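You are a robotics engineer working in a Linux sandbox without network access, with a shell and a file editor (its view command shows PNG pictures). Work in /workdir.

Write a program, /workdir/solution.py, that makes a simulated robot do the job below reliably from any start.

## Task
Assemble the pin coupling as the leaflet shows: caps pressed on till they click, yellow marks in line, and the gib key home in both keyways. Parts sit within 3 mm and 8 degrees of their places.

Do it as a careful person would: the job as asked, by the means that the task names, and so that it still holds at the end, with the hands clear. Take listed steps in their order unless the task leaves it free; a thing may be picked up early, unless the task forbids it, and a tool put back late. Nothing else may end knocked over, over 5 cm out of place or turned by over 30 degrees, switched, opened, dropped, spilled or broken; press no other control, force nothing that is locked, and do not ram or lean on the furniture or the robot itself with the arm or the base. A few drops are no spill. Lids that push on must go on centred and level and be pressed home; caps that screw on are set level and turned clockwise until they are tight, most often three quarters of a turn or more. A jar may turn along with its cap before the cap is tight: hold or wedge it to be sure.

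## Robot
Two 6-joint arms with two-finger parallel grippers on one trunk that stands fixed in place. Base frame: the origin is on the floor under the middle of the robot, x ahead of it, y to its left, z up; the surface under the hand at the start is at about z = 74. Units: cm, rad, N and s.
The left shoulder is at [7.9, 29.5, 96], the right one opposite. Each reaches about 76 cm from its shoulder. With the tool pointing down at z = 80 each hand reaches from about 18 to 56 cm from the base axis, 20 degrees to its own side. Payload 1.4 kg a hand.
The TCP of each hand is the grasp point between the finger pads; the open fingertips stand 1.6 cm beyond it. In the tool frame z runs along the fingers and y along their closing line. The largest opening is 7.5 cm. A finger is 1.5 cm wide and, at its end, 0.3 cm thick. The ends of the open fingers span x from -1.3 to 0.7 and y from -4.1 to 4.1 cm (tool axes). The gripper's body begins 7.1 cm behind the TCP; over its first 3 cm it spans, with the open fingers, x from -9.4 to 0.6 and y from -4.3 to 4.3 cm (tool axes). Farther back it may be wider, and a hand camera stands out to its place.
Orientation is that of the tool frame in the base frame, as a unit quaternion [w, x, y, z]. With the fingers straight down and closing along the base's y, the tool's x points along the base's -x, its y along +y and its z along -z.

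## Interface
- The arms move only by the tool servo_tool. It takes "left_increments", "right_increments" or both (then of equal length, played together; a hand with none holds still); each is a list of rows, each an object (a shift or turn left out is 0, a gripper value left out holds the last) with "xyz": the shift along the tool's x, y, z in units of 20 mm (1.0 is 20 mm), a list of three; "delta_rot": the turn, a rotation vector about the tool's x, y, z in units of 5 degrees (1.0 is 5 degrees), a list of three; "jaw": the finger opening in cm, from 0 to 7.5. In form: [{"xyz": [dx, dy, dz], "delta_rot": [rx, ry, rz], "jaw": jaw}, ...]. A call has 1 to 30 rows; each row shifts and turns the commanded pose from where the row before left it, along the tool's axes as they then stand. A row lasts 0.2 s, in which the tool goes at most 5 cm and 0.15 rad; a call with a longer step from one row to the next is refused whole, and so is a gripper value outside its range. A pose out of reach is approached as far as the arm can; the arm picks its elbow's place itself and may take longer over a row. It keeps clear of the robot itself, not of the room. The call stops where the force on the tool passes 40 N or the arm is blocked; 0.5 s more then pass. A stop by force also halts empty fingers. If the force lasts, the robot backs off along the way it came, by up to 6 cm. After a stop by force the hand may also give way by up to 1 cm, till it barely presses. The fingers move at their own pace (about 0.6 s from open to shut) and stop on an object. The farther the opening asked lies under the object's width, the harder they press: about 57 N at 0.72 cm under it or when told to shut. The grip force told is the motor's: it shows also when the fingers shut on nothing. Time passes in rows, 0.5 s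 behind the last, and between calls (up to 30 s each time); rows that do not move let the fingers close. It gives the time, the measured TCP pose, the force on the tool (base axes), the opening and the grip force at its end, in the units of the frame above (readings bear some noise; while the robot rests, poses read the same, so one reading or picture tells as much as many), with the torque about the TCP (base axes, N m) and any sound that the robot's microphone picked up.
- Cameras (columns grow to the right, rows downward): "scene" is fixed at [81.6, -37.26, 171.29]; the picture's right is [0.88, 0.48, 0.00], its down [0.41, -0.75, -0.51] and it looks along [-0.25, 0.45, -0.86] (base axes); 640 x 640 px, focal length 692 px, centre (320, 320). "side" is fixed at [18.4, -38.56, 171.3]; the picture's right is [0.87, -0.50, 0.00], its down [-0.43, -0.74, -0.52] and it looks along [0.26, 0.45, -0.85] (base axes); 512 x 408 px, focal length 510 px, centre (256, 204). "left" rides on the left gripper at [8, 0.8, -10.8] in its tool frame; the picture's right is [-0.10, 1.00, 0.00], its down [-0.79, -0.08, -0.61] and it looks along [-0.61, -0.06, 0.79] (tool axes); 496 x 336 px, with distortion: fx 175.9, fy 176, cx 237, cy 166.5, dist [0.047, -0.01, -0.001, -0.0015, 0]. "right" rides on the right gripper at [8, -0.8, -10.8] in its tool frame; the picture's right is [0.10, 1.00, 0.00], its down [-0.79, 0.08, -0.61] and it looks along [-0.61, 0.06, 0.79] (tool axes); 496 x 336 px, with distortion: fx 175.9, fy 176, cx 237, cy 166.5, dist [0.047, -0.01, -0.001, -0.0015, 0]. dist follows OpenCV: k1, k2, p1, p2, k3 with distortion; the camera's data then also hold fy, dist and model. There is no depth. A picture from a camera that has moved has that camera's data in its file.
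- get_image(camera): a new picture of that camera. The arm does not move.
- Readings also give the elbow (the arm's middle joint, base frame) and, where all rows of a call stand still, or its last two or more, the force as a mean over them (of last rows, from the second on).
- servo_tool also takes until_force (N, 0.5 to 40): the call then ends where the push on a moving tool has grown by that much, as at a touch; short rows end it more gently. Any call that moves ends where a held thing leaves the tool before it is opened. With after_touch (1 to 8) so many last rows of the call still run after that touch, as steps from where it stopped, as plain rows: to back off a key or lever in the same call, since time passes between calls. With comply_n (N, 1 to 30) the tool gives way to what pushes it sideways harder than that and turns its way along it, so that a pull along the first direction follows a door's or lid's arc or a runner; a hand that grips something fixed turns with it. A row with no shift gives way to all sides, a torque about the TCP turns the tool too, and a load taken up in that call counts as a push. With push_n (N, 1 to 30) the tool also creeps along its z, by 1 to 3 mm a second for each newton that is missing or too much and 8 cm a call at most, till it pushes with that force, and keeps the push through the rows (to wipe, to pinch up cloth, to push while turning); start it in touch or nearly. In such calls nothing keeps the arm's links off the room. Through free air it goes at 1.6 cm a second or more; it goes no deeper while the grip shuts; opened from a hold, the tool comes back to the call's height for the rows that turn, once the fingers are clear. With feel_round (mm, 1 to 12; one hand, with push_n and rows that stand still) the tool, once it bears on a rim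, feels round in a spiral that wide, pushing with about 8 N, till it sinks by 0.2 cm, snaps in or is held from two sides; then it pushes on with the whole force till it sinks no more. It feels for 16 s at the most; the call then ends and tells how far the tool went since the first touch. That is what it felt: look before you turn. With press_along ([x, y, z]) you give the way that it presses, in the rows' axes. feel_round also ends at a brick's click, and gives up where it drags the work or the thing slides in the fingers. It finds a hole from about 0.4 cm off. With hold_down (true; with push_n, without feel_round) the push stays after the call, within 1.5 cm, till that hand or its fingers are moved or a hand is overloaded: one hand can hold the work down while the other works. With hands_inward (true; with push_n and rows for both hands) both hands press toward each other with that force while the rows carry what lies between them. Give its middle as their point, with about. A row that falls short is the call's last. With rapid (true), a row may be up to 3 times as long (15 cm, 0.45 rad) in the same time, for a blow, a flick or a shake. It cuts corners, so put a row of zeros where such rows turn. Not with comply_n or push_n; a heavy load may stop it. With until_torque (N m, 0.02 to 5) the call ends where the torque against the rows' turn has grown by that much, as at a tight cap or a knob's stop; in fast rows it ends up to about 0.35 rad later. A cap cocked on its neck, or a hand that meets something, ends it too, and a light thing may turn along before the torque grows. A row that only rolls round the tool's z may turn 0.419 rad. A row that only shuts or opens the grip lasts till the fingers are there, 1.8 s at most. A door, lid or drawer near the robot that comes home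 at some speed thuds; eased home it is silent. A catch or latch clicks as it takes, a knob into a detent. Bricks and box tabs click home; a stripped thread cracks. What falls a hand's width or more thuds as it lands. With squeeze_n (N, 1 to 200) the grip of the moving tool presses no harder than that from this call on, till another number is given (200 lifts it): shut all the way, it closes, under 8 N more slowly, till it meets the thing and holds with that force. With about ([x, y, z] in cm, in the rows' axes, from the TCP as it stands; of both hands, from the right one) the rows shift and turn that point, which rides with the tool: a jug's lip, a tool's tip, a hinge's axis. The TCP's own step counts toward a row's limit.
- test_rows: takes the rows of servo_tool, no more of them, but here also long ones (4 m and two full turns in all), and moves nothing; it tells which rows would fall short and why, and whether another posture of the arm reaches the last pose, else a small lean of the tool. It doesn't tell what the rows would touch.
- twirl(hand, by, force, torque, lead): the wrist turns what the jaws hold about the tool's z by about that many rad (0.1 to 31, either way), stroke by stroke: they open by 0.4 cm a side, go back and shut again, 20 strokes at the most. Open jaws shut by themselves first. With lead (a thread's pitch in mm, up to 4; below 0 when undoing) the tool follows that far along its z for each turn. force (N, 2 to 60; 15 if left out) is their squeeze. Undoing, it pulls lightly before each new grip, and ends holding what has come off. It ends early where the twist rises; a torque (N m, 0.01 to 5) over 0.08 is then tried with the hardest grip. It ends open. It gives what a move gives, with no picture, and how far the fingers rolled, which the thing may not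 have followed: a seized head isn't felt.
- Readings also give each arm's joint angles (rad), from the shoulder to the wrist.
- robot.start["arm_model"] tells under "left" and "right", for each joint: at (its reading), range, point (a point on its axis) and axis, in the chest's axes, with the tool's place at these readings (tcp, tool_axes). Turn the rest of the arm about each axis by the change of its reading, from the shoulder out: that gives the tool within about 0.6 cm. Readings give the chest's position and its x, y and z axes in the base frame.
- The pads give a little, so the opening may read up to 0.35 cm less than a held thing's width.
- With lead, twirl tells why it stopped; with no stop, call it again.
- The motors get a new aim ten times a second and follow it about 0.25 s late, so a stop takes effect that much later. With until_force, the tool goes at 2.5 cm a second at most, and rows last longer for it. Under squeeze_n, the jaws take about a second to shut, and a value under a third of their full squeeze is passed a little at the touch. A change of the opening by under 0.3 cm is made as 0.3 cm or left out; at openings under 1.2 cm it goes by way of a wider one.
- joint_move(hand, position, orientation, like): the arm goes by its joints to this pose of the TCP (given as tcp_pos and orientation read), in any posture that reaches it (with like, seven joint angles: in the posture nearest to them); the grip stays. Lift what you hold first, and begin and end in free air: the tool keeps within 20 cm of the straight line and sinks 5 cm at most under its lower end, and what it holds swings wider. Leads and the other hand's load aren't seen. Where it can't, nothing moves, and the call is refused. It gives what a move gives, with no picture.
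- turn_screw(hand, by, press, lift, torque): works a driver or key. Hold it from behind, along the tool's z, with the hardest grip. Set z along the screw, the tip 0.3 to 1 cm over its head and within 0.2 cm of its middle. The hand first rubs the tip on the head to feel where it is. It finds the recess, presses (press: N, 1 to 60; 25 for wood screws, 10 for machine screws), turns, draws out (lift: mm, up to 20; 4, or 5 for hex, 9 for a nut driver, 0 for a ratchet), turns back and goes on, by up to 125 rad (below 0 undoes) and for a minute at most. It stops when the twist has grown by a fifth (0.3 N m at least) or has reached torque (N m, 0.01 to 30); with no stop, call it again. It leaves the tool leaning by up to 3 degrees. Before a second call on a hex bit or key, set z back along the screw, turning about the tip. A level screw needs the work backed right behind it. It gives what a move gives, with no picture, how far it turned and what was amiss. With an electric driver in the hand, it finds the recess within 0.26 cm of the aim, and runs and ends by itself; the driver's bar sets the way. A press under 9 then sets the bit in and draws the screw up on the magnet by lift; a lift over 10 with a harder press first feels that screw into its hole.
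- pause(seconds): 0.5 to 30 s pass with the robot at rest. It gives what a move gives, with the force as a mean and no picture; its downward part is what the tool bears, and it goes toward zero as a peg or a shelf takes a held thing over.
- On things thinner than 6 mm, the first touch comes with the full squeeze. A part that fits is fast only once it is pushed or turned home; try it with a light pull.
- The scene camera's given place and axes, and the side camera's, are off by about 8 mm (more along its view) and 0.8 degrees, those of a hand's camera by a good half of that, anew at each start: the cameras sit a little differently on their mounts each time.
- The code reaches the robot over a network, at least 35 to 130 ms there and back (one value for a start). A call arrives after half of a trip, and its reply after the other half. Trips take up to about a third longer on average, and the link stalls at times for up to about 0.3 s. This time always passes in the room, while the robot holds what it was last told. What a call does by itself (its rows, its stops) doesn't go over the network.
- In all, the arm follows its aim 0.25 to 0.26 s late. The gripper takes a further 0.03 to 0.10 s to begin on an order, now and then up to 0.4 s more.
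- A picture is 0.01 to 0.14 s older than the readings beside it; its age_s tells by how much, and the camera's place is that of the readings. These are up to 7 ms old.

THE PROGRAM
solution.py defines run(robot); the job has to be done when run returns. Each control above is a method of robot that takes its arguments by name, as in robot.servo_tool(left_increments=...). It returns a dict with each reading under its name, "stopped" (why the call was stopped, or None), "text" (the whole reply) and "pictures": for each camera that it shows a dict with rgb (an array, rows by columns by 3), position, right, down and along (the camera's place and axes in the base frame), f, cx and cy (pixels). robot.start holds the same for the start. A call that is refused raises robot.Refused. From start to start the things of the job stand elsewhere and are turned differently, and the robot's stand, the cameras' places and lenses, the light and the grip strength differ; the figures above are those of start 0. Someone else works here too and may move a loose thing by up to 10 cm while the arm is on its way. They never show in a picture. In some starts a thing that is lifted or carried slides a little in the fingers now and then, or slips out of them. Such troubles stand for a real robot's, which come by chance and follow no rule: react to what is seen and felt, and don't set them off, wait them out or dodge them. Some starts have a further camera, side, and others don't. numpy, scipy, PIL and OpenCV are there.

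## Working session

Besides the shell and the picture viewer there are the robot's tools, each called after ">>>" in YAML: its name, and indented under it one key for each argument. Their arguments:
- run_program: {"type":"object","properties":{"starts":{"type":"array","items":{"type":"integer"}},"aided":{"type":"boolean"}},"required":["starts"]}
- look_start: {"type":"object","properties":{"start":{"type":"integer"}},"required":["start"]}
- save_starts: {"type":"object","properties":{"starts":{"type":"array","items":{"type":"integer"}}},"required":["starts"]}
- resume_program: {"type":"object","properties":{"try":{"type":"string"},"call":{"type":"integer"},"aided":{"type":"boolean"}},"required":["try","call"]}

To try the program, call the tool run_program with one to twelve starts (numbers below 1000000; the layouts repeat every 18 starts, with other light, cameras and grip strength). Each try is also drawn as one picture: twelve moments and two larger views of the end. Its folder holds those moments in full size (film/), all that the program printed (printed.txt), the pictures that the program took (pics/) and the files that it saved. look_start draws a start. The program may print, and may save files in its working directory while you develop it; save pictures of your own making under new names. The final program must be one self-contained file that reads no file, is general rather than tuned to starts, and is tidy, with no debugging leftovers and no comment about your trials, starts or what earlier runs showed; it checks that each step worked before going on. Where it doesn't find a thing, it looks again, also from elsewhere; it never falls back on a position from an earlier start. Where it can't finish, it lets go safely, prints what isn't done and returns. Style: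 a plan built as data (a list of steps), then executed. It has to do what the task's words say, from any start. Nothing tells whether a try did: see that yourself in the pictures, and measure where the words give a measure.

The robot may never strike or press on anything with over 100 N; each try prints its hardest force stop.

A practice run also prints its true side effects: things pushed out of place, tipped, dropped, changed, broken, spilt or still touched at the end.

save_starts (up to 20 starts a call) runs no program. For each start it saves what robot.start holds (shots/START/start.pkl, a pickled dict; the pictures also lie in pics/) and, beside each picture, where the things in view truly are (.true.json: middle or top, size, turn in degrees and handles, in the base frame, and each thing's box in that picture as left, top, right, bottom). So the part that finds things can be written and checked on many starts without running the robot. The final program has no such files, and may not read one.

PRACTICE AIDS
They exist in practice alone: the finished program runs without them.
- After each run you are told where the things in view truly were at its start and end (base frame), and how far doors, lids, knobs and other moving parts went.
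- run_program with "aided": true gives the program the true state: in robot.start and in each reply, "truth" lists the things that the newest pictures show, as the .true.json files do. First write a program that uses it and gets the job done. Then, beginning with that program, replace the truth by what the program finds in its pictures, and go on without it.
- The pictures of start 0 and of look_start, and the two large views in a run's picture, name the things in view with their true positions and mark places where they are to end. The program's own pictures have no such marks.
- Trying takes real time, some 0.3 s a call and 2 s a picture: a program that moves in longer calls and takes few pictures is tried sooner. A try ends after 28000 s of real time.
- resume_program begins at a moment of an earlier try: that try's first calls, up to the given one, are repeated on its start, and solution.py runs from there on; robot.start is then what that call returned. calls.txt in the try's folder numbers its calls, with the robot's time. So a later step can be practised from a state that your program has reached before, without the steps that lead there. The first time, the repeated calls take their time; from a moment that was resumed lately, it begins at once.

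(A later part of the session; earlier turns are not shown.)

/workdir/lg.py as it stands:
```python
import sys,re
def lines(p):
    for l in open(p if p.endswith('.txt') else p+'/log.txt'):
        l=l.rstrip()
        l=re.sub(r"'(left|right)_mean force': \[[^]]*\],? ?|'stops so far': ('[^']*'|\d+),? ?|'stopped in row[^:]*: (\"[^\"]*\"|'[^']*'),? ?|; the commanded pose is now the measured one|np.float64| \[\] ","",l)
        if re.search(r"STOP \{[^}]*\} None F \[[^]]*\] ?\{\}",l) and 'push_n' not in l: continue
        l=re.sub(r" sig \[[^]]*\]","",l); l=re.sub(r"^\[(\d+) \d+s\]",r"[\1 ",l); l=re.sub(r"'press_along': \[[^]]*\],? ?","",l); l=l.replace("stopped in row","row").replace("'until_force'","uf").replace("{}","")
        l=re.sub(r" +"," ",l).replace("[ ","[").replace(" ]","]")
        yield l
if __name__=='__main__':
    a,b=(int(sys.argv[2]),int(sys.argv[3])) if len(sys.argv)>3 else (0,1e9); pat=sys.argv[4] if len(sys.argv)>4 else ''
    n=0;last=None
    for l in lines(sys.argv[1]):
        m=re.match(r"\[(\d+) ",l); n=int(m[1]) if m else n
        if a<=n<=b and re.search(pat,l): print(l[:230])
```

>>> run_program:
  starts: [172,173,174,175,176,177,178,179,180,181,182,183]

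```text
start 172: the program ran to its end; ended at 913 s after 866 calls; force stops 0; side effects: none; picture: runs/027_start172/film.png
truly, at the start (base frame, cm): drive pin middle [50.6, 8.4, 76.2], turned 64.0 degrees; brass pin washer middle [45.4, 36.8, 76.2], turned -92.0 degrees; rubber buffer middle [66.3, 9.1, 74.8], turned 34.0 degrees; drive pin middle [36.0, 7.7, 76.2], turned 38.0 degrees; brass pin washer middle [45.3, 32.0, 76.2], turned -92.0 degrees; rubber buffer middle [45.8, -41.9, 74.8], turned 7.0 degrees; drive pin middle [31.4, 21.8, 76.2], turned 22.0 degrees; brass pin washer middle [45.1, 27.2, 76.2], turned -92.0 degrees; rubber buffer middle [40.2, 4.5, 74.8], turned -70.0 degrees; drive pin middle [56.3, 39.3, 76.2], turned 107.0 degrees; brass pin washer middle [44.9, 22.4, 76.2], turned -92.0 degrees; rubber buffer middle [49.9, -20.4, 74.8], turned 32.0 degrees; centring piece middle [60.2, 19.6, 75.4], turned 46.0 degrees; upper coupling half middle [63.9, -14.7, 75.7], turned -17.0 degrees; keywayed shaft middle [53.0, 32.4, 77.1], turned -168.0 degrees; gib key middle [65.6, 17.4, 76.5], turned -67.0 degrees
truly, at the end (base frame, cm): drive pin middle [53.4, 1.4, 80.2], turned 91.0 degrees; brass pin washer middle [48.6, -3.4, 79.9], turned -106.0 degrees; rubber buffer middle [48.6, 1.4, 80.9], turned 26.0 degrees; drive pin middle [53.4, -3.4, 80.2], turned -8.0 degrees; brass pin washer middle [48.6, 1.4, 79.9], turned -120.0 degrees; rubber buffer middle [48.6, -3.4, 80.9], turned 59.0 degrees; drive pin middle [48.6, 1.4, 80.2], turned 38.0 degrees; brass pin washer middle [53.4, -3.3, 79.9], turned -119.0 degrees; rubber buffer middle [53.4, 1.5, 80.9], turned -89.0 degrees; drive pin middle [48.6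, -3.4, 80.2], turned 91.0 degrees; brass pin washer middle [53.4, 1.5, 79.9], turned -61.0 degrees; rubber buffer middle [53.4, -3.3, 80.9], turned 17.0 degrees; centring piece middle [51.0, -0.9, 79.7], turned -25.0 degrees; upper coupling half middle [51.0, -0.9, 81.9], turned -90.0 degrees; keywayed shaft middle [51.0, -0.9, 83.9], turned -90.0 degrees; gib key middle [51.0, -2.3, 83.0], turned -90.0 degrees
The coupling is assembled.

start 173: the program ran to its end; ended at 1745 s after 1429 calls; force stops 0; side effects: none; picture: runs/027_start173/film.png
truly, at the start (base frame, cm): drive pin middle [37.8, 1.4, 76.2], turned -40.0 degrees; brass pin washer middle [46.4, 23.8, 76.2], turned -86.0 degrees; rubber buffer middle [59.7, -25.7, 74.8], turned 114.0 degrees; drive pin middle [53.9, 27.9, 76.2], turned 90.0 degrees; brass pin washer middle [46.8, 19.0, 76.2], turned -86.0 degrees; rubber buffer middle [40.1, -15.1, 74.8], turned 40.0 degrees; drive pin middle [28.6, -4.1, 76.2], turned -163.0 degrees; brass pin washer middle [47.1, 14.3, 76.2], turned -86.0 degrees; rubber buffer middle [47.4, -31.6, 74.8], turned 13.0 degrees; drive pin middle [46.7, 3.0, 76.2], turned 123.0 degrees; brass pin washer middle [47.5, 9.5, 76.2], turned -86.0 degrees; rubber buffer middle [42.2, -53.0, 74.8], turned -144.0 degrees; centring piece middle [59.6, 29.5, 75.1], turned 176.0 degrees; upper coupling half middle [58.6, -15.5, 75.7], turned -88.0 degrees; keywayed shaft middle [57.1, -3.6, 77.1], turned 81.0 degrees; gib key middle [59.2, 6.6, 76.5], turned -79.0 degrees
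truly, at the end (base frame, cm): rubber buffer middle [48.4, -8.3, 80.9], turned 115.0 degrees; rubber buffer middle [48.4, -3.5, 80.9], turned 51.0 degrees; rubber buffer middle [43.6, -3.5, 80.9], turned 11.0 degrees; rubber buffer middle [43.6, -8.3, 80.9], turned 52.0 degrees; upper coupling half middle [46.0, -5.9, 81.9], turned -90.0 degrees; keywayed shaft middle [46.0, -5.8, 83.9], turned -89.0 degrees; gib key middle [46.1, -6.9, 84.7], turned 90.0 degrees; red retaining cap middle [48.4, -3.5, 82.3], turned 125.0 degrees; red retaining cap middle [43.6, -3.5, 82.3], turned -48.0 degrees; red retaining cap middle [48.4, -8.4, 82.3], turned 73.0 degrees; red retaining cap middle [43.6, -8.4, 82.3], turned 74.0 degrees; pin block middle [33.7, 23.7, 75.0], turned -88.0 degrees; washer rail middle [46.9, 16.6, 75.2], turned -86.0 degrees; shaft block middle [58.0, 13.3, 75.0], turned -79.0 degrees
the buffer left the fingers
the upper half left the fingers
no room to put the gib key in as it is held
no room to put the gib key in as it is held
the fingers missed the gib key
the gib key doesn't go in
the gib key doesn't go in
the gib key doesn't go in
no room to put the gib key in as it is held
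the fingers missed the gib key
the gib key could not be put in
Not done: gib key

start 174: the program ran to its end; ended at 1052 s after 929 calls; force stops 0; side effects: none; picture: runs/027_start174/film.png
truly, at the start (base frame, cm): drive pin middle [76.8, 31.0, 76.2], turned 168.0 degrees; brass pin washer middle [50.1, 40.4, 76.2], turned -110.0 degrees; rubber buffer middle [43.6, 12.3, 74.8], turned -34.0 degrees; drive pin middle [59.3, 43.9, 76.2], turned -102.0 degrees; brass pin washer middle [48.4, 35.9, 76.2], turned -110.0 degrees; rubber buffer middle [39.9, -32.1, 74.8], turned -178.0 degrees; drive pin middle [41.2, 17.2, 76.2], turned -152.0 degrees; brass pin washer middle [46.8, 31.3, 76.2], turned -110.0 degrees; rubber buffer middle [59.0, -15.8, 74.8], turned -102.0 degrees; drive pin middle [32.2, 34.2, 76.2], turned -57.0 degrees; brass pin washer middle [45.2, 26.8, 76.2], turned -110.0 degrees; rubber buffer middle [40.2, 5.9, 74.8], turned 44.0 degrees; centring piece middle [52.7, 11.3, 75.4], turned -170.0 degrees; upper coupling half middle [47.9, -22.1, 75.7], turned 140.0 degrees; keywayed shaft middle [49.7, 51.2, 77.1], turned 92.0 degrees; gib key middle [62.7, 16.3, 76.5], turned -90.0 degrees
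truly, at the end (base frame, cm): rubber buffer middle [53.4, 6.5, 80.9], turned -9.0 degrees; rubber buffer middle [48.6, 1.7, 80.9], turned -149.0 degrees; rubber buffer middle [48.6, 6.5, 80.9], turned -45.0 degrees; rubber buffer middle [53.4, 1.7, 80.9], turned 43.0 degrees; upper coupling half middle [51.0, 4.1, 81.9], turned -91.0 degrees; keywayed shaft middle [51.0, 4.1, 83.9], turned -92.0 degrees; gib key middle [51.0, 2.7, 83.0], turned -92.0 degrees; red retaining cap middle [53.4, 1.6, 82.3], turned -10.0 degrees; red retaining cap middle [53.4, 6.4, 82.3], turned -83.0 degrees; red retaining cap middle [48.6, 1.6, 82.3], turned 126.0 degrees; red retaining cap middle [48.6, 6.5, 82.3], turned -178.0 degrees; pin block middle [38.0, 31.2, 75.0], turned -90.0 degrees; washer rail middle [47.6, 33.6, 75.2], turned -110.0 degrees; shaft block middle [62.6, 23.2, 75.0], turned -91.0 degrees
the centring piece left the fingers
the buffer left the fingers
the fingers missed the gib key
The coupling is assembled.

start 175: the program ran to its end; ended at 761 s after 789 calls; force stops 0; side effects: none; picture: runs/027_start175/film.png
truly, at the start (base frame, cm): drive pin middle [45.9, 10.4, 76.2], turned -161.0 degrees; brass pin washer middle [49.2, 32.0, 76.2], turned -92.0 degrees; rubber buffer middle [41.7, -36.7, 74.8], turned 37.0 degrees; drive pin middle [32.7, 15.0, 76.2], turned -41.0 degrees; brass pin washer middle [49.1, 27.2, 76.2], turned -92.0 degrees; rubber buffer middle [33.3, -7.8, 74.8], turned 117.0 degrees; drive pin middle [42.2, -3.2, 76.2], turned 123.0 degrees; brass pin washer middle [48.9, 22.4, 76.2], turned -92.0 degrees; rubber buffer middle [30.3, -0.3, 74.8], turned 28.0 degrees; drive pin middle [30.7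, 5.9, 76.2], turned 19.0 degrees; brass pin washer middle [48.8, 17.6, 76.2], turned -92.0 degrees; rubber buffer middle [40.3, -45.0, 74.8], turned 125.0 degrees; centring piece middle [64.5, 16.2, 75.1], turned -100.0 degrees; upper coupling half middle [59.3, -37.4, 75.7], turned 96.0 degrees; keywayed shaft middle [49.9, 45.3, 77.1], turned -16.0 degrees; gib key middle [60.3, 23.5, 76.5], turned -98.0 degrees
truly, at the end (base frame, cm): drive pin middle [53.4, 1.4, 80.2], turned -132.0 degrees; rubber buffer middle [48.5, 1.4, 80.9], turned 51.0 degrees; drive pin middle [48.6, -3.4, 80.2], turned -71.0 degrees; rubber buffer middle [53.3, 1.4, 80.9], turned 102.0 degrees; drive pin middle [53.4, -3.4, 80.2], turned 95.0 degrees; brass pin washer middle [53.3, -3.4, 79.9], turned -103.0 degrees; rubber buffer middle [53.3, -3.4, 80.9], turned -31.0 degrees; drive pin middle [48.6, 1.4, 80.2], turned 35.0 degrees; brass pin washer middle [53.3, 1.4, 79.9], turned -60.0 degrees; rubber buffer middle [48.5, -3.4, 80.9], turned -177.0 degrees; centring piece middle [51.0, -0.9, 79.7], turned -114.0 degrees; upper coupling half middle [51.0, -0.9, 81.9], turned -90.0 degrees; keywayed shaft middle [51.0, -0.9, 83.9], turned -92.0 degrees; gib key middle [51.0, -2.3, 83.0], turned -88.0 degrees; red retaining cap middle [53.4, -3.4, 82.3], turned -7.0 degrees; red retaining cap middle [48.6, 1.4, 82.3], turned -148.0 degrees
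The coupling is assembled.

start 176: the program ran to its end; ended at 953 s after 879 calls; force stops 0; side effects: none; picture: runs/027_start176/film.png
truly, at the start (base frame, cm): drive pin middle [31.3, 25.2, 76.2], turned 124.0 degrees; brass pin washer middle [48.6, 33.0, 76.2], turned -90.0 degrees; rubber buffer middle [51.2, -50.7, 74.8], turned 126.0 degrees; drive pin middle [40.1, 7.8, 76.2], turned 49.0 degrees; brass pin washer middle [48.6, 28.2, 76.2], turned -90.0 degrees; rubber buffer middle [67.4, -17.9, 74.8], turned 104.0 degrees; drive pin middle [33.9, 3.9, 76.2], turned -81.0 degrees; brass pin washer middle [48.6, 23.4, 76.2], turned -90.0 degrees; rubber buffer middle [40.4, -14.3, 74.8], turned 105.0 degrees; drive pin middle [38.5, -9.8, 76.2], turned 87.0 degrees; brass pin washer middle [48.6, 18.6, 76.2], turned -90.0 degrees; rubber buffer middle [35.1, -18.2, 74.8], turned -144.0 degrees; centring piece middle [67.3, 2.6, 75.1], turned 57.0 degrees; upper coupling half middle [54.6, -37.3, 75.7], turned 112.0 degrees; keywayed shaft middle [67.3, 20.7, 77.1], turned -177.0 degrees; gib key middle [56.5, 4.4, 76.5], turned -104.0 degrees
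truly, at the end (base frame, cm): drive pin middle [48.6, -8.4, 80.2], turned 45.0 degrees; rubber buffer middle [48.6, -8.4, 80.9], turned -176.0 degrees; rubber buffer middle [53.4, -8.4, 80.9], turned 85.0 degrees; rubber buffer middle [53.4, -3.6, 80.9], turned 104.0 degrees; rubber buffer middle [48.6, -3.6, 80.9], turned -157.0 degrees; upper coupling half middle [51.0, -6.0, 81.9], turned -91.0 degrees; keywayed shaft middle [51.1, -5.9, 83.9], turned -91.0 degrees; gib key middle [51.1, -7.4, 83.0], turned -91.0 degrees; red retaining cap middle [48.6, -8.4, 82.3], turned -144.0 degrees; red retaining cap middle [53.4, -3.6, 82.3], turned 107.0 degrees; red retaining cap middle [48.6, -3.6, 82.3], turned 44.0 degrees; red retaining cap middle [53.4, -8.4, 82.3], turned 178.0 degrees; pin block middle [38.0, 21.1, 75.0], turned -90.0 degrees; washer rail middle [48.6, 25.8, 75.2], turned -90.0 degrees; shaft block middle [58.0, 11.0, 75.0], turned -105.0 degrees
the fingers missed the pin
the pin left the fingers
The coupling is assembled.

start 177: the program ran to its end; ended at 924 s after 846 calls; force stops 0; side effects: none; picture: runs/027_start177/film.png
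truly, at the start (base frame, cm): drive pin middle [32.8, 11.5, 76.2], turned 66.0 degrees; brass pin washer middle [46.2, 37.3, 76.2], turned -88.0 degrees; rubber buffer middle [53.0, -12.9, 74.8], turned 126.0 degrees; drive pin middle [71.1, 38.1, 76.2], turned 46.0 degrees; brass pin washer middle [46.4, 32.5, 76.2], turned -88.0 degrees; rubber buffer middle [36.0, 2.4, 74.8], turned 16.0 degrees; drive pin middle [35.9, 38.9, 76.2], turned -129.0 degrees; brass pin washer middle [46.5, 27.7, 76.2], turned -88.0 degrees; rubber buffer middle [54.7, -18.9, 74.8], turned -88.0 degrees; drive pin middle [55.0, 8.6, 76.2], turned 101.0 degrees; brass pin washer middle [46.7, 22.9, 76.2], turned -88.0 degrees; rubber buffer middle [36.4, -28.0, 74.8], turned 88.0 degrees; centring piece middle [31.8, 31.9, 75.1], turned -88.0 degrees; upper coupling half middle [53.4, -28.4, 75.7], turned 9.0 degrees; keywayed shaft middle [53.2, 37.0, 77.1], turned -99.0 degrees; gib key middle [68.1, 18.6, 76.5], turned -55.0 degrees
truly, at the end (base frame, cm): rubber buffer middle [53.4, 1.4, 80.9], turned 139.0 degrees; drive pin middle [48.6, -3.4, 80.2], turned 61.0 degrees; rubber buffer middle [48.6, 1.4, 80.9], turned 29.0 degrees; rubber buffer middle [53.4, -3.4, 80.9], turned -74.0 degrees; rubber buffer middle [48.6, -3.4, 80.9], turned 118.0 degrees; upper coupling half middle [51.0, -0.9, 81.9], turned -90.0 degrees; keywayed shaft middle [51.0, -0.9, 83.9], turned -90.0 degrees; gib key middle [51.0, -2.3, 83.0], turned -90.0 degrees; red retaining cap middle [48.6, -3.4, 82.3], turned -141.0 degrees; red retaining cap middle [53.4, -3.4, 82.3], turned -121.0 degrees; red retaining cap middle [53.4, 1.4, 82.3], turned 34.0 degrees; red retaining cap middle [48.6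, 1.4, 82.3], turned -83.0 degrees; pin block middle [38.1, 26.0, 75.0], turned -90.0 degrees; washer rail middle [46.5, 30.0, 75.2], turned -88.0 degrees; shaft block middle [63.1, 23.0, 75.0], turned -41.0 degrees
the cap left the fingers
the gib key binds in its rack
The coupling is assembled.

start 178: the program ran to its end; ended at 769 s after 653 calls; force stops 0; side effects: none; picture: runs/027_start178/film.png
truly, at the start (base frame, cm): drive pin middle [60.3, 24.1, 76.2], turned 174.0 degrees; brass pin washer middle [41.9, 36.3, 76.2], turned -89.0 degrees; rubber buffer middle [38.0, -8.6, 74.8], turned -106.0 degrees; drive pin middle [55.5, 8.9, 76.2], turned -114.0 degrees; brass pin washer middle [42.0, 31.5, 76.2], turned -89.0 degrees; rubber buffer middle [50.8, -23.8, 74.8], turned -55.0 degrees; drive pin middle [27.3, 8.1, 76.2], turned -100.0 degrees; brass pin washer middle [42.0, 26.7, 76.2], turned -89.0 degrees; rubber buffer middle [33.8, 6.1, 74.8], turned 73.0 degrees; drive pin middle [43.6, -5.8, 76.2], turned -156.0 degrees; brass pin washer middle [42.1, 21.9, 76.2], turned -89.0 degrees; rubber buffer middle [35.1, -45.6, 74.8], turned 160.0 degrees; centring piece middle [60.6, 13.4, 75.1], turned -29.0 degrees; upper coupling half middle [57.2, -7.1, 75.7], turned -133.0 degrees; keywayed shaft middle [57.1, 44.9, 77.1], turned 53.0 degrees; gib key middle [50.3, 23.9, 76.5], turned -97.0 degrees
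truly, at the end (base frame, cm): drive pin middle [43.6, 1.6, 80.2], turned 176.0 degrees; brass pin washer middle [43.6, 1.6, 79.9], turned -88.0 degrees; rubber buffer middle [48.4, 1.6, 80.9], turned -91.0 degrees; brass pin washer middle [43.5, 6.4, 79.9], turned -124.0 degrees; rubber buffer middle [43.5, 6.4, 80.9], turned -15.0 degrees; brass pin washer middle [48.4, 1.5, 79.9], turned -119.0 degrees; rubber buffer middle [48.4, 6.4, 80.9], turned 115.0 degrees; brass pin washer middle [48.4, 6.4, 79.9], turned -61.0 degrees; rubber buffer middle [43.5, 1.6, 80.9], turned -133.0 degrees; centring piece middle [46.0, 4.0, 79.7], turned -43.0 degrees; upper coupling half middle [57.2, -7.1, 75.7], turned -133.0 degrees; keywayed shaft middle [57.1, 44.9, 77.1], turned 53.0 degrees; gib key middle [50.3, 23.9, 76.5], turned -97.0 degrees; red retaining cap middle [48.4, 6.4, 82.3], turned 72.0 degrees; red retaining cap middle [48.4, 1.6, 82.3], turned -16.0 degrees; red retaining cap middle [43.6, 6.4, 82.3], turned 167.0 degrees
the cap left the fingers
no cap can be found or reached
Not done: cap 4, upper half, shaft, gib key

start 179: the program ran to its end; ended at 533 s after 519 calls; force stops 0; side effects: none; picture: runs/027_start179/film.png
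truly, at the start (base frame, cm): drive pin middle [64.0, 1.5, 76.2], turned -148.0 degrees; brass pin washer middle [48.6, 29.4, 76.2], turned -100.0 degrees; rubber buffer middle [48.8, -49.7, 74.8], turned 136.0 degrees; drive pin middle [35.4, -9.0, 76.2], turned 154.0 degrees; brass pin washer middle [47.7, 24.7, 76.2], turned -100.0 degrees; rubber buffer middle [37.4, -23.2, 74.8], turned -49.0 degrees; drive pin middle [53.0, 8.9, 76.2], turned 107.0 degrees; brass pin washer middle [46.9, 20.0, 76.2], turned -100.0 degrees; rubber buffer middle [60.1, -22.0, 74.8], turned -11.0 degrees; drive pin middle [32.5, 23.0, 76.2], turned 113.0 degrees; brass pin washer middle [46.0, 15.2, 76.2], turned -100.0 degrees; rubber buffer middle [39.7, -9.5, 74.8], turned 154.0 degrees; centring piece middle [30.4, 18.2, 75.1], turned -2.0 degrees; upper coupling half middle [47.9, -22.0, 75.7], turned -45.0 degrees; keywayed shaft middle [39.0, -2.0, 77.1], turned 105.0 degrees; gib key middle [59.5, 10.2, 76.5], turned -120.0 degrees
truly, at the end (base frame, cm): drive pin middle [53.4, -3.6, 80.2], turned -133.0 degrees; brass pin washer middle [48.6, -8.4, 79.9], turned -105.0 degrees; rubber buffer middle [48.5, -8.4, 80.9], turned -164.0 degrees; drive pin middle [48.6, -3.6, 80.2], turned 125.0 degrees; brass pin washer middle [48.6, -3.6, 79.9], turned -119.0 degrees; rubber buffer middle [48.6, -3.6, 80.9], turned -63.0 degrees; drive pin middle [53.4, -8.4, 80.2], turned 89.0 degrees; brass pin washer middle [53.5, -8.4, 79.9], turned -121.0 degrees; rubber buffer middle [53.4, -8.4, 80.9], turned -25.0 degrees; drive pin middle [48.6, -8.4, 80.2], turned 126.0 degrees; brass pin washer middle [53.4, -3.6, 79.9], turned -120.0 degrees; rubber buffer middle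 [53.4, -3.6, 80.9], turned 156.0 degrees; centring piece middle [51.0, -6.0, 79.7], turned -32.0 degrees; upper coupling half middle [47.9, -22.0, 75.7], turned -45.0 degrees; keywayed shaft middle [39.0, -2.0, 77.1], turned 105.0 degrees; gib key middle [59.5, 10.2, 76.5], turned -120.0 degrees
no room to put the cap in as it is held
no place for the cap
no place for the cap
no place for the cap
Not done: cap 1, cap 2, cap 3, cap 4, upper half, shaft, gib key

start 180: the program ran to its end; ended at 873 s after 802 calls; force stops 0; side effects: none; picture: runs/027_start180/film.png
truly, at the start (base frame, cm): drive pin middle [50.2, 20.8, 76.2], turned 7.0 degrees; brass pin washer middle [46.9, 43.9, 76.2], turned -93.0 degrees; rubber buffer middle [64.2, 5.8, 74.8], turned -58.0 degrees; drive pin middle [37.8, 54.5, 76.2], turned -46.0 degrees; brass pin washer middle [46.6, 39.1, 76.2], turned -93.0 degrees; rubber buffer middle [49.4, -28.2, 74.8], turned 151.0 degrees; drive pin middle [39.2, 22.4, 76.2], turned -52.0 degrees; brass pin washer middle [46.4, 34.3, 76.2], turned -93.0 degrees; rubber buffer middle [59.6, -5.1, 74.8], turned 113.0 degrees; drive pin middle [43.5, 16.4, 76.2], turned -126.0 degrees; brass pin washer middle [46.1, 29.5, 76.2], turned -93.0 degrees; rubber buffer middle [48.1, -9.7, 74.8], turned 7.0 degrees; centring piece middle [64.9, 24.8, 75.1], turned 125.0 degrees; upper coupling half middle [64.4, -18.5, 75.7], turned 171.0 degrees; keywayed shaft middle [49.2, 57.2, 77.1], turned 2.0 degrees; gib key middle [56.8, 32.4, 76.5], turned -99.0 degrees
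truly, at the end (base frame, cm): drive pin middle [53.4, 11.5, 80.2], turned 26.0 degrees; brass pin washer middle [48.6, 6.6, 79.9], turned -89.0 degrees; rubber buffer middle [53.4, 11.5, 80.9], turned -35.0 degrees; drive pin middle [48.6, 6.6, 80.2], turned -90.0 degrees; brass pin washer middle [48.6, 11.4, 79.9], turned -119.0 degrees; rubber buffer middle [48.6, 6.7, 80.9], turned -159.0 degrees; drive pin middle [48.6, 11.4, 80.2], turned -67.0 degrees; brass pin washer middle [53.5, 6.7, 79.9], turned -147.0 degrees; rubber buffer middle [53.4, 6.7, 80.9], turned 84.0 degrees; drive pin middle [53.4, 6.6, 80.2], turned -139.0 degrees; brass pin washer middle [53.4, 11.5, 79.9], turned -71.0 degrees; rubber buffer middle [48.6, 11.5, 80.9], turned 20.0 degrees; centring piece middle [51.0, 9.0, 79.7], turned 144.0 degrees; upper coupling half middle [51.1, 9.1, 81.9], turned -90.0 degrees; keywayed shaft middle [51.0, 9.1, 83.9], turned -91.0 degrees; gib key middle [51.0, 7.7, 83.0], turned -92.0 degrees
the centring piece left the fingers
The coupling is assembled.

start 181: the program ran to its end; ended at 1067 s after 954 calls; force stops 0; side effects: none; picture: runs/027_start181/film.png
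truly, at the start (base frame, cm): drive pin middle [29.3, 29.2, 76.2], turned 81.0 degrees; brass pin washer middle [47.7, 34.2, 76.2], turned -102.0 degrees; rubber buffer middle [34.2, -19.5, 74.8], turned -138.0 degrees; drive pin middle [62.2, 2.9, 76.2], turned 83.0 degrees; brass pin washer middle [46.7, 29.5, 76.2], turned -102.0 degrees; rubber buffer middle [67.7, 2.7, 74.8], turned 179.0 degrees; drive pin middle [41.6, 8.7, 76.2], turned 162.0 degrees; brass pin washer middle [45.7, 24.8, 76.2], turned -102.0 degrees; rubber buffer middle [40.8, -23.4, 74.8], turned -127.0 degrees; drive pin middle [58.8, 1.7, 74.8], turned -122.0 degrees; brass pin washer middle [44.8, 20.1, 76.2], turned -102.0 degrees; rubber buffer middle [32.6, -23.8, 74.8], turned 88.0 degrees; centring piece middle [55.2, 19.8, 75.1], turned 152.0 degrees; upper coupling half middle [49.4, -13.8, 75.7], turned 68.0 degrees; keywayed shaft middle [65.5, 42.7, 77.1], turned -138.0 degrees; gib key middle [59.9, 22.2, 76.5], turned -88.0 degrees
truly, at the end (base frame, cm): rubber buffer middle [48.6, 6.5, 80.9], turned -108.0 degrees; rubber buffer middle [53.4, 6.5, 80.9], turned -136.0 degrees; drive pin middle [53.4, 1.6, 80.2], turned 167.0 degrees; rubber buffer middle [53.4, 1.7, 80.9], turned -90.0 degrees; rubber buffer middle [48.6, 1.7, 80.9], turned 71.0 degrees; upper coupling half middle [51.0, 4.1, 81.9], turned -89.0 degrees; keywayed shaft middle [51.0, 4.1, 83.9], turned -90.0 degrees; gib key middle [51.0, 2.6, 83.0], turned -88.0 degrees; red retaining cap middle [48.6, 1.6, 82.3], turned -37.0 degrees; red retaining cap middle [53.4, 1.6, 82.3], turned 157.0 degrees; red retaining cap middle [48.6, 6.4, 82.3], turned 73.0 degrees; red retaining cap middle [53.4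, 6.4, 82.3], turned -157.0 degrees; pin block middle [38.1, 31.0, 75.0], turned -89.0 degrees; washer rail middle [46.2, 27.2, 75.2], turned -102.0 degrees; shaft block middle [59.6, 29.0, 75.0], turned -87.0 degrees
the fingers missed the pin
the shaft doesn't go in
The coupling is assembled.

start 182: the program ran to its end; ended at 872 s after 779 calls; force stops 0; side effects: none; picture: runs/027_start182/film.png
truly, at the start (base frame, cm): drive pin middle [58.6, -6.1, 76.2], turned -134.0 degrees; brass pin washer middle [39.4, 27.2, 76.2], turned -85.0 degrees; rubber buffer middle [53.7, 5.2, 74.8], turned -130.0 degrees; drive pin middle [46.2, 4.6, 76.2], turned -156.0 degrees; brass pin washer middle [39.8, 22.4, 76.2], turned -85.0 degrees; rubber buffer middle [36.1, -4.9, 74.8], turned 32.0 degrees; drive pin middle [60.1, 23.0, 76.2], turned -34.0 degrees; brass pin washer middle [40.3, 17.6, 76.2], turned -85.0 degrees; rubber buffer middle [53.9, -44.6, 74.8], turned 145.0 degrees; drive pin middle [60.1, 5.5, 76.2], turned -39.0 degrees; brass pin washer middle [40.7, 12.9, 76.2], turned -85.0 degrees; rubber buffer middle [34.2, -48.9, 74.8], turned -142.0 degrees; centring piece middle [49.1, 10.7, 75.1], turned -34.0 degrees; upper coupling half middle [34.1, -21.8, 75.7], turned 179.0 degrees; keywayed shaft middle [39.3, 2.7, 77.1], turned 25.0 degrees; gib key middle [53.4, 12.7, 76.5], turned -92.0 degrees
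truly, at the end (base frame, cm): drive pin middle [48.4, -8.4, 80.2], turned -162.0 degrees; brass pin washer middle [43.6, -8.3, 79.9], turned -74.0 degrees; rubber buffer middle [48.4, -3.5, 80.9], turned -138.0 degrees; rubber buffer middle [48.4, -8.3, 80.9], turned -13.0 degrees; drive pin middle [43.6, -8.4, 80.2], turned -78.0 degrees; rubber buffer middle [43.6, -3.5, 80.9], turned 170.0 degrees; rubber buffer middle [43.6, -8.3, 80.9], turned -85.0 degrees; upper coupling half middle [46.0, -5.9, 81.9], turned -91.0 degrees; keywayed shaft middle [46.0, -5.9, 83.9], turned -95.0 degrees; gib key middle [46.0, -7.3, 83.0], turned -90.0 degrees; red retaining cap middle [43.6, -3.6, 82.3], turned -43.0 degrees; red retaining cap middle [43.6, -8.4, 82.3], turned 33.0 degrees; red retaining cap middle [48.4, -3.6, 82.3], turned -146.0 degrees; red retaining cap middle [48.4, -8.4, 82.3], turned 146.0 degrees; pin block middle [33.0, 21.0, 75.0], turned -90.0 degrees; washer rail middle [40.0, 20.0, 75.2], turned -85.0 degrees
the cap left the fingers
The coupling is assembled.

start 183: the program ran to its end; ended at 926 s after 844 calls; force stops 0; side effects: none; picture: runs/027_start183/film.png
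truly, at the start (base frame, cm): drive pin middle [43.6, 11.6, 76.2], turned 29.0 degrees; brass pin washer middle [49.5, 27.3, 76.2], turned -93.0 degrees; rubber buffer middle [34.3, -25.3, 74.8], turned -138.0 degrees; drive pin middle [34.7, 0.8, 76.2], turned 91.0 degrees; brass pin washer middle [49.2, 22.5, 76.2], turned -93.0 degrees; rubber buffer middle [54.7, -42.9, 74.8], turned -160.0 degrees; drive pin middle [68.2, 20.7, 76.2], turned 169.0 degrees; brass pin washer middle [49.0, 17.7, 76.2], turned -93.0 degrees; rubber buffer middle [48.8, -22.7, 74.8], turned -117.0 degrees; drive pin middle [39.2, -22.0, 76.2], turned -147.0 degrees; brass pin washer middle [48.7, 13.0, 76.2], turned -93.0 degrees; rubber buffer middle [33.3, -38.9, 74.8], turned 68.0 degrees; centring piece middle [66.5, 2.2, 75.1], turned 161.0 degrees; upper coupling half middle [60.6, -28.7, 75.7], turned -48.0 degrees; keywayed shaft middle [69.3, 15.5, 77.1], turned 87.0 degrees; gib key middle [56.1, 8.4, 76.5], turned -94.0 degrees
truly, at the end (base frame, cm): brass pin washer middle [48.6, -13.3, 79.9], turned -89.0 degrees; rubber buffer middle [53.4, -13.3, 80.9], turned -135.0 degrees; rubber buffer middle [48.6, -13.3, 80.9], turned -130.0 degrees; drive pin middle [48.6, -13.4, 80.2], turned 174.0 degrees; rubber buffer middle [53.4, -8.5, 80.9], turned -94.0 degrees; rubber buffer middle [48.6, -8.5, 80.9], turned 103.0 degrees; upper coupling half middle [51.0, -10.9, 81.9], turned -91.0 degrees; keywayed shaft middle [51.1, -10.9, 83.9], turned -92.0 degrees; gib key middle [51.0, -12.3, 83.0], turned -89.0 degrees; red retaining cap middle [48.6, -13.4, 82.3], turned -148.0 degrees; red retaining cap middle [53.4, -8.6, 82.3], turned -83.0 degrees; red retaining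 cap middle [53.4, -13.4, 82.3], turned -106.0 degrees; red retaining cap middle [48.6, -8.6, 82.3], turned -21.0 degrees; pin block middle [38.0, 16.0, 75.0], turned -90.0 degrees; washer rail middle [49.1, 20.1, 75.2], turned -94.0 degrees; shaft block middle [56.4, 15.1, 75.0], turned -94.0 degrees
the fingers missed the shaft
the left hand can't reach that far
The coupling is assembled.
```

```bash
cd /workdir; grep -H -E 'TROUBLE|ERROR' runs/027_*/log.txt | cut -c6-120 | head -50; python3 -W ignore lg.py runs/027_start179 470 520 | cut -c1-220 | head -50
```

```text
027_start173/log.txt:[417 448s]    TROUBLE the buffer left the fingers
027_start173/log.txt:[635 682s]    TROUBLE the upper half left the fingers
027_start173/log.txt:[804 907s]    TROUBLE no room to put the gib key in as it is held
027_start173/log.txt:[808 914s]    TROUBLE no room to put the gib key in as it is held
027_start173/log.txt:[828 943s]    TROUBLE the fingers missed the gib key
027_start173/log.txt:[930 1089s]    TROUBLE the gib key doesn't go in
027_start173/log.txt:[1016 1203s]    TROUBLE the gib key doesn't go in
027_start173/log.txt:[1072 1270s]    TROUBLE the gib key doesn't go in
027_start173/log.txt:[1221 1483s]    TROUBLE no room to put the gib key in as it is held
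027_start173/log.txt:[1394 1690s]    TROUBLE the fingers missed the gib key
027_start174/log.txt:[43 94s]    TROUBLE the centring piece left the fingers
027_start174/log.txt:[455 557s]    TROUBLE the buffer left the fingers
027_start174/log.txt:[834 956s]    TROUBLE the fingers missed the gib key
027_start176/log.txt:[71 95s]    TROUBLE the fingers missed the pin
027_start176/log.txt:[191 229s]    TROUBLE the pin left the fingers
027_start177/log.txt:[492 533s]    TROUBLE the cap left the fingers
027_start177/log.txt:[745 788s]    TROUBLE the gib key binds in its rack
027_start178/log.txt:[493 503s]    TROUBLE the cap left the fingers
027_start179/log.txt:[514 520s]    TROUBLE no room to put the cap in as it is held
027_start180/log.txt:[40 65s]    TROUBLE the centring piece left the fingers
027_start181/log.txt:[150 191s]    TROUBLE the fingers missed the pin
027_start181/log.txt:[827 909s]    TROUBLE the shaft doesn't go in
027_start182/log.txt:[532 577s]    TROUBLE the cap left the fingers
027_start183/log.txt:[703 717s]    TROUBLE the fingers missed the shaft
027_start183/log.txt:[715 735s]    TROUBLE the left hand can't reach that far
[471 obs off [0.01 -0.39 13.37] lean 1.1 low:0.76/1 pin:0.76/3 buf:0.51/1 | low:0.69/1 buf:0.76/1
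[471 insert -> True {'feel': False}
[472 STOP {'push_n': 20, } None F [-2.8 -2.1 17.1]
[475 obs off [-0.57 -0.49 0.08] lean 0.6 low:0.77/1 pin:0.50/3 buf:0.63/1 | low:0.68/1 buf:0.51/2
[479 obs off [-0.13 -0.02 -0.45] lean 0.1 low:0.76/0 pin:0.70/2 buf:0.74/0 | low:0.68/1 pin:0.37/1 buf:0.64/0
[479 judge 1.71 [1.73, 1.65] at [-0.13 0.04 -0.45] lean 0
[479 STEP cap 1
[479 PICK cap [60.15 -0.42 73.93] left tilt 40 head -30 open 3.0 cost 1.9
[482 confirm [60.21 -0.43 73.9] rate/sur (0.85, 0.5)
[484 confirm [60.23 -0.45 73.89] rate/sur (0.82, 0.3)
[489 picked w 1.5 grip err mm/deg [-2.66 0. 0.48 -0. 0.16 -0.54]
[491 PUT cap [53.52 -3.59 81.78] (0.6,) pin
[493 watch from [0.52 -32.9 10.89] left tilt 42 head -29
[495 obs off [-1.68 -4.43 22.78] lean 0.9 low:0.70/5 pin:0.51/1 cap:0.66/1 | low:0.75/1 pin:0.28/0 cap:0.60/0
[498 obs off [1.03 3.35 14.54] lean 1.5 low:0.72/3 pin:0.50/1 cap:0.62/0 | low:0.76/1 cap:0.51/0
[501 obs off [-0.32 1.76 10.35] lean 0.9 low:0.75/3 pin:0.47/1 cap:0.58/0 | low:0.76/2 cap:0.47/0
[504 obs off [0.95 -1.25 13.17] lean 0.6 low:0.70/3 pin:0.44/1 cap:0.69/0 | low:0.76/1 cap:0.57/0
[507 obs off [-1.01 -0.4 9.03] lean 0.6 low:0.73/3 pin:0.42/0 cap:0.58/0 | low:0.76/1 cap:0.35/0
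[508 STOP {uf: 8.0} row 8 (left hand): force F [-5.6 4.2 4.5]
[510 obs off [3.13 -1.36 12.92] lean 1.3 low:0.71/1 pin:0.38/3 cap:0.61/8 | low:0.77/1
[511 STOP {uf: 13.0} row 9 (left hand): force F [-4.6 4.2 5.]
[513 obs off [4.66 -3.38 12.87] lean 0.5 low:0.72/1 cap:0.64/5 | low:0.77/1 pin:0.33/0
[513 insert -> False {'feel': False}
[514 TROUBLE no room to put the cap in as it is held
[515 STOP {uf: 8.0} row 5 (left hand): force F [-6.3 4.7 2.1]
[515 forget cap [54.23 -4.03 83.52]
```

```bash
cd /workdir && python3 -W ignore lg.py runs/027_start178 540 660 | cut -c1-330 | tail -45; cat p/70_scene.py
```

```text
[541 obs off [1.1 3.12 -0.63] lean 2.0 low:0.81/3 pin:0.68/0 cap:0.64/1 | low:0.79/2 cap:0.49/0
[546 obs off [-0.09 0.28 -0.69] lean 0.0 low:0.81/4 cap:0.86/1 | low:0.79/1 cap:0.70/2
[546 judge 1.89 [1.92, 1.73] at [0.24 0.15 -0.69] lean 1
[546 STEP cap 3
[546 PICK cap [34.6 -37.99 74.] right tilt 25 head -15 open 3.0 cost 0.9
[548 confirm [34.58 -37.73 74.02] rate/sur (0.85, 0.3)
[550 confirm [34.54 -37.72 74.02] rate/sur (0.86, 0.5)
[555 picked w 1.49 grip err mm/deg [-0.62 0. 0.13 -0. 0.14 -0.34]
[557 PUT cap [43.39 5.91 81.88] (0.6,) pin
[560 watch from [7.94 29.17 17.03] right tilt 26 head 46
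[562 obs off [-0.81 0.18 25.56] lean 0.3 low:0.78/3 pin:0.78/1 cap:0.75/0 | low:0.74/1 pin:0.25/1 cap:0.29/3
[565 obs off [0.38 -0.49 14.19] lean 0.2 low:0.79/2 pin:0.67/1 cap:0.75/1 | low:0.66/5 cap:0.37/0
[566 STOP {uf: 8.0} row 9 (right hand): force F [4. 3.9 1.1]
[568 obs off [1. 1.62 -0.22] lean 1.1 low:0.81/2 pin:0.92/2 cap:0.75/0 | low:0.70/3 cap:0.54/1
[568 insert -> True {'feel': False}
[569 STOP {'push_n': 25, } None F [-3. -3.9 22.4]{'heard': 'snap'}
[572 obs off [3.7 4.4 -1.19] lean 1.0 low:0.78/2 pin:0.38/1 cap:0.67/1 | low:0.70/2 cap:0.28/0
[576 obs off [0.3 0.36 -1.07] lean 0.0 low:0.78/2 cap:0.87/1 | low:0.72/2 cap:0.68/5
[576 judge 1.89 [1.93, 1.69] at [0.44 0.03 -1.08] lean 2
[576 STEP cap 4
[601 SEARCHED [('lower ', [46, 4], 1.7), ('upper ', [57, -8], 1.8), ('leafle', [69, 2], 1.7), ('pin ra', [33, 31], 2.0), ('washer', [42, 29], 2.0), ('key ra', [51, 30], 1.9), ('gib ke', [50, 24], 1.7), ('shaft', [57, 45], 1.6), ('
[627 SEARCHED [('lower ', [46, 4], 1.7), ('upper ', [57, -8], 1.8), ('leafle', [69, 2], 1.7), ('pin ra', [33, 31], 1.9), ('washer', [42, 29], 2.0), ('key ra', [51, 30], 1.9), ('gib ke', [50, 24], 1.4), ('shaft', [57, 45], 1.5), ('
[653 SEARCHED [('lower ', [46, 4], 1.7), ('upper ', [57, -8], 1.8), ('leafle', [69, 2], 1.7), ('pin ra', [33, 31], 2.0), ('washer', [42, 29], 2.0), ('key ra', [51, 30], 1.9), ('gib ke', [50, 24], 1.4), ('shaft', [57, 45], 1.6), ('


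# ---------------------------------------------------------------- the scene

FAIR_RATE, GOOD_RATE, FINGER_RATE, MOST_SURPRISE = 0.23, 0.35, 0.6, 30
POOR_MERIT, DOUBTFUL_MERIT, LEAST_MERIT, GOOD_MERIT = 0.6, 0.75, 0.9, 1.0
CLEAR_MERIT, FAIR_MERIT, SURE_MERIT = 1.15, 1.25, 1.7


class Scene:
    """The things and the hands, kept up to date from pictures."""

    def __init__(self, robot):
        self.robot, self.belief, self.things, self.table_colours = robot, Belief(), [], {}
        self.ends = (-56.0, 56.0)     # how far the table is known to go to the right and to the left
        self.edge = np.float32([(15, -70), (90, -70), (90, 70), (15, 70)])
        self.bare = np.zeros((0, 3))  # points at which the table's top was seen
        self.lost = []                # and near which parts went missing
        self.upset = False            # whether any has so far
        self.empty = []               # points at which a close look showed no part
        self.shunned = []             # hands and tool poses with which the present step went wrong
        self.begun = []               # kinds and seats: where that step may have left a part
        self.hands = {name: Hand(self.belief, name, robot.start) for name in SIDES}
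        self.cameras = {name: hand.camera for name, hand in self.hands.items()}
        for name, picture in robot.start["pictures"].items():
            if name not in self.cameras:
                axes = Rotation.from_matrix(np.c_[picture["right"], picture["down"], picture["along"]])
                self.cameras[name] = Frame(self.belief, pose(picture["position"], axes.as_matrix()),
                                           spread_of(0.7, 0.7, 1.3, 0.7, 0.7, 0.7))

    def read(self, reply):
        for hand in self.hands.values():
            hand.read(reply)

    def all(self, *kinds):
        return [thing for thing in self.things if thing.kind in kinds]

    def doubts(self, thing):
        """How many reasons there are not to count on a thing."""
        troubles = sum(norm(T[:3, 3] - thing.middle) < 3 for _, T in self.shunned) * (thing.state == "loose")
        return 0 if thing.state in ("held", "seated") else troubles + (not thing.is_sure)

    def lacks(self, kinds):
        return [kind for kind in kinds if sum(not self.doubts(thing) for thing in self.all(kind)) < kind.count]

    def add(self, kind, local, spread, parent=None):
        self.things.append(Thing(self.belief, kind, local, spread, parent))
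        return self.things[-1]

    def on(self, thing):
        return [other for other in self.things if other.parent is thing]

    def forget(self, thing):
        for other in self.on(thing):
            other.attach(None)
        self.things.remove(thing)
        self.belief.drop(thing)

    def weed(self):
        """Forgets what is in doubt of the kinds of which enough are known."""
        for thing in [thing for thing in self.things if thing.state == "loose" and not thing.is_sure and not self.lacks([thing.kind])]:
            self.forget(thing)

    def racks_under(self, thing):
        return [rack for rack in self.all(*RACKS) if rack.kind.shape.distance(carry(inv(rack.T), [thing.T[:3, 3]]))[0] < 0.5]

    def lose(self, thing, racks=()):
        """Forgets a part that isn't where it was, with the rack that it stood in and all that is on that."""
        racks = {*racks, *self.racks_under(thing)}
        self.lost.append(np.r_[thing.middle[:2], TABLE + 1])
        self.upset = True
        for other in [other for other in self.things if other is thing or racks & set(self.racks_under(other))]:
            self.forget(other)

    def failures(self, hand, T):
        """How often the present step has gone wrong with a hand about a pose."""
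        return sum(math.exp(-norm((T - there)[:3, 3] / 4) ** 2 - norm((T - there)[:3, :3] / 0.5) ** 2)
                   for who, there in self.shunned if who is hand)

    def inland(self, point):
        """How far a point is within the table's edge."""
        return cv2.pointPolygonTest(self.edge, point[:2].tolist(), True)

    def ground_at(self, point):
        """The height of the large things' top at a point."""
        heights = [TABLE]
        for thing in self.all(UPPER, *FIXTURES):
            over = carry(inv(thing.T), [[*point[:2], TABLE + 50]])
            for solid in thing.kind.shape.solids:
                near, far = solid.span(over, -Z[None], 0)
                heights += [TABLE + 50 - near[0]] * bool(far[0] > near[0])
        return max(heights)

    def grounds(self, view, uv, height):
        """The heights of the surfaces on which a thing may stand whose middle, that high over them, shows there."""
        levels = TABLE + np.array([0, PLATE_TOP, 1.17, 1.4, 2.0, FLANGE_TOP, FLANGE_TOP + 2.4])
        return [z for z in levels if any(abs(self.ground_at(p) - z) < 0.11 for p in view.on_plane(uv + disc(3, 3), z + height))]

    def placed(self, but=None):
        return [(thing.kind.shape, thing.T) for thing in self.things if thing is not but]

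    def picture(self, camera, picture=None, keep=False):
        """Takes a picture. One to keep gets a frame of its own, which stays when the hand moves on."""
        frame = self.cameras[camera]
        view = View(picture or self.robot.get_image(camera=camera)["pictures"][camera], frame.copy() if keep else frame)
        shapes = [(hand.shape, hand.T) for hand in self.hands.values()]
        shapes += [(arm_shape(hand.side, hand.true_q), pose()) for name, hand in self.hands.items() if name != camera]
        view.robot = [(shape, inv(view.frame.T) @ T) for shape, T in shapes]
        view.balance(view.paint(shapes + self.placed(), 4), self.table_colours.setdefault(camera, []))
        return view

    def blockers(self, view, shape, T, but=None):
        return view.before(shape, T, self.placed(but) + view.robot_shapes())

    def sight(self, view, thing, spread=None):
        """Fits a thing in a picture, within its doubt or a smaller spread, and learns from the fit if it is sound."""
        shape, A = thing.kind.shape, thing.rates_from(view.frame)
        fit = view.fit(shape, thing.T, A @ self.belief.P @ A.T if spread is None else spread, self.blockers(view, shape, thing.T, thing))
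        if fit and fit.rate > (GOOD_RATE if fit.loose else FAIR_RATE) and fit.surprise < MOST_SURPRISE:
            self.belief.absorb(A, fit.H, fit.g)
            view.seen[thing] = fit
        return view.seen.get(thing)

    def sight_fingers(self, view, hand):
        """Learns where a hand's camera sits from its fingers, which at first may be well nearer or farther than told."""
        A = hand.rates_from(view.frame)
        starts = [shifted(hand.T, far * view.frame.T[:3, 2]) for far in ([0] if hand.finger_looks else np.arange(-2.4, 2, 0.6))]
        fits = [(view.fit(hand.shape, T, A @ self.belief.P @ A.T, []), T) for T in starts]
        rate, fit, T = max([(fit.rate, fit, T) for fit, T in fits if fit], key=first, default=(0, None, None))
        if rate > FINGER_RATE:
            self.belief.absorb(A, fit.H, fit.g + fit.H @ twist_of(inv(hand.T) @ T))
            hand.finger_looks += 1

    def mind_slide(self, view, hand):
        """Lets the held part slide up or down in the fingers if the hand's picture fits that clearly better."""
        thing, shape, slide = hand.held, hand.held.kind.shape, level_spread(hand.held.T, 0.05, 0.5, 0.5, 0.4)
        blockers, spread = self.blockers(view, shape, thing.T, thing), thing.doubt(view.frame)
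        stayed, slid = (view.fit(shape, thing.T, spread + more, blockers) for more in (0, slide))
        if stayed and slid and slid.rate > max(GOOD_RATE, stayed.rate + 0.15):
            thing.loosen(slide)
            hand.allow_slip(0.05, 1, 0.1)

    def mind_turn(self, view, hand):
        """Shifts and turns the held key between the pads if a picture from its side fits that clearly better."""
        key, pads, slip = hand.held, pose(hand.hold.pinch), hand.slip(0.1, 5, 0.4)
        blockers, spread = self.blockers(view, KEY.shape, key.T, key), key.doubt(view.frame)
        stayed = view.fit(KEY.shape, key.T, spread, blockers)
        fits = [view.fit(KEY.shape, key.T @ pads @ pose(R=turn(angle * key.local[1, :3])) @ inv(pads), spread + slip, blockers)
                for angle in np.radians([0, -14, 14])]
        rate, T = max([(fit.rate, fit.T) for fit in fits if fit], key=first, default=(0.0, None))
        if stayed and rate > max(FINGER_RATE, stayed.rate + 0.2):
            key.rebase(inv(key.T) @ T)
            key.loosen(slip / 4)

    def near(self, point, reach):
        return [thing for thing in self.things if thing.kind.holds and norm(thing.middle - point) < reach]

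    def learn(self, view, hand, wanted):
        if hand and not hand.held and hand.width > 1.2 and hand.finger_looks < 16:
            self.sight_fingers(view, hand)
        if hand and hand.held:
            self.mind_slide(view, hand)
        for thing in dict.fromkeys(self.all(BASE) + self.all(UPPER, *FIXTURES) + list(wanted)):
            if view.shows(view.pixels(carry(thing.T, thing.kind.shape.corners))).any():
                if thing.kind is KEY and thing.state == "held" and thing.parent is not hand:
                    self.mind_turn(view, thing.parent)
                self.sight(view, thing)
        view.amiss = not view.seen and any(view.outline(BASE.shape, base.T, self.blockers(view, BASE.shape, base.T, base), 3.0).share > 0.25
                                           for base in self.all(BASE))

    def look(self, camera, *wanted, keep=False, again=True):
        """Takes a picture and learns from the large things in it and from the wanted ones."""
        view = self.picture(camera, keep=keep)
        self.learn(view, self.hands.get(camera), wanted)
        if not (view.amiss and again):
            return view
        if keep:
            self.belief.drop(view.frame)
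        self.read(self.robot.pause(seconds=2.0))
        return self.look(camera, *wanted, keep=keep, again=False)
```

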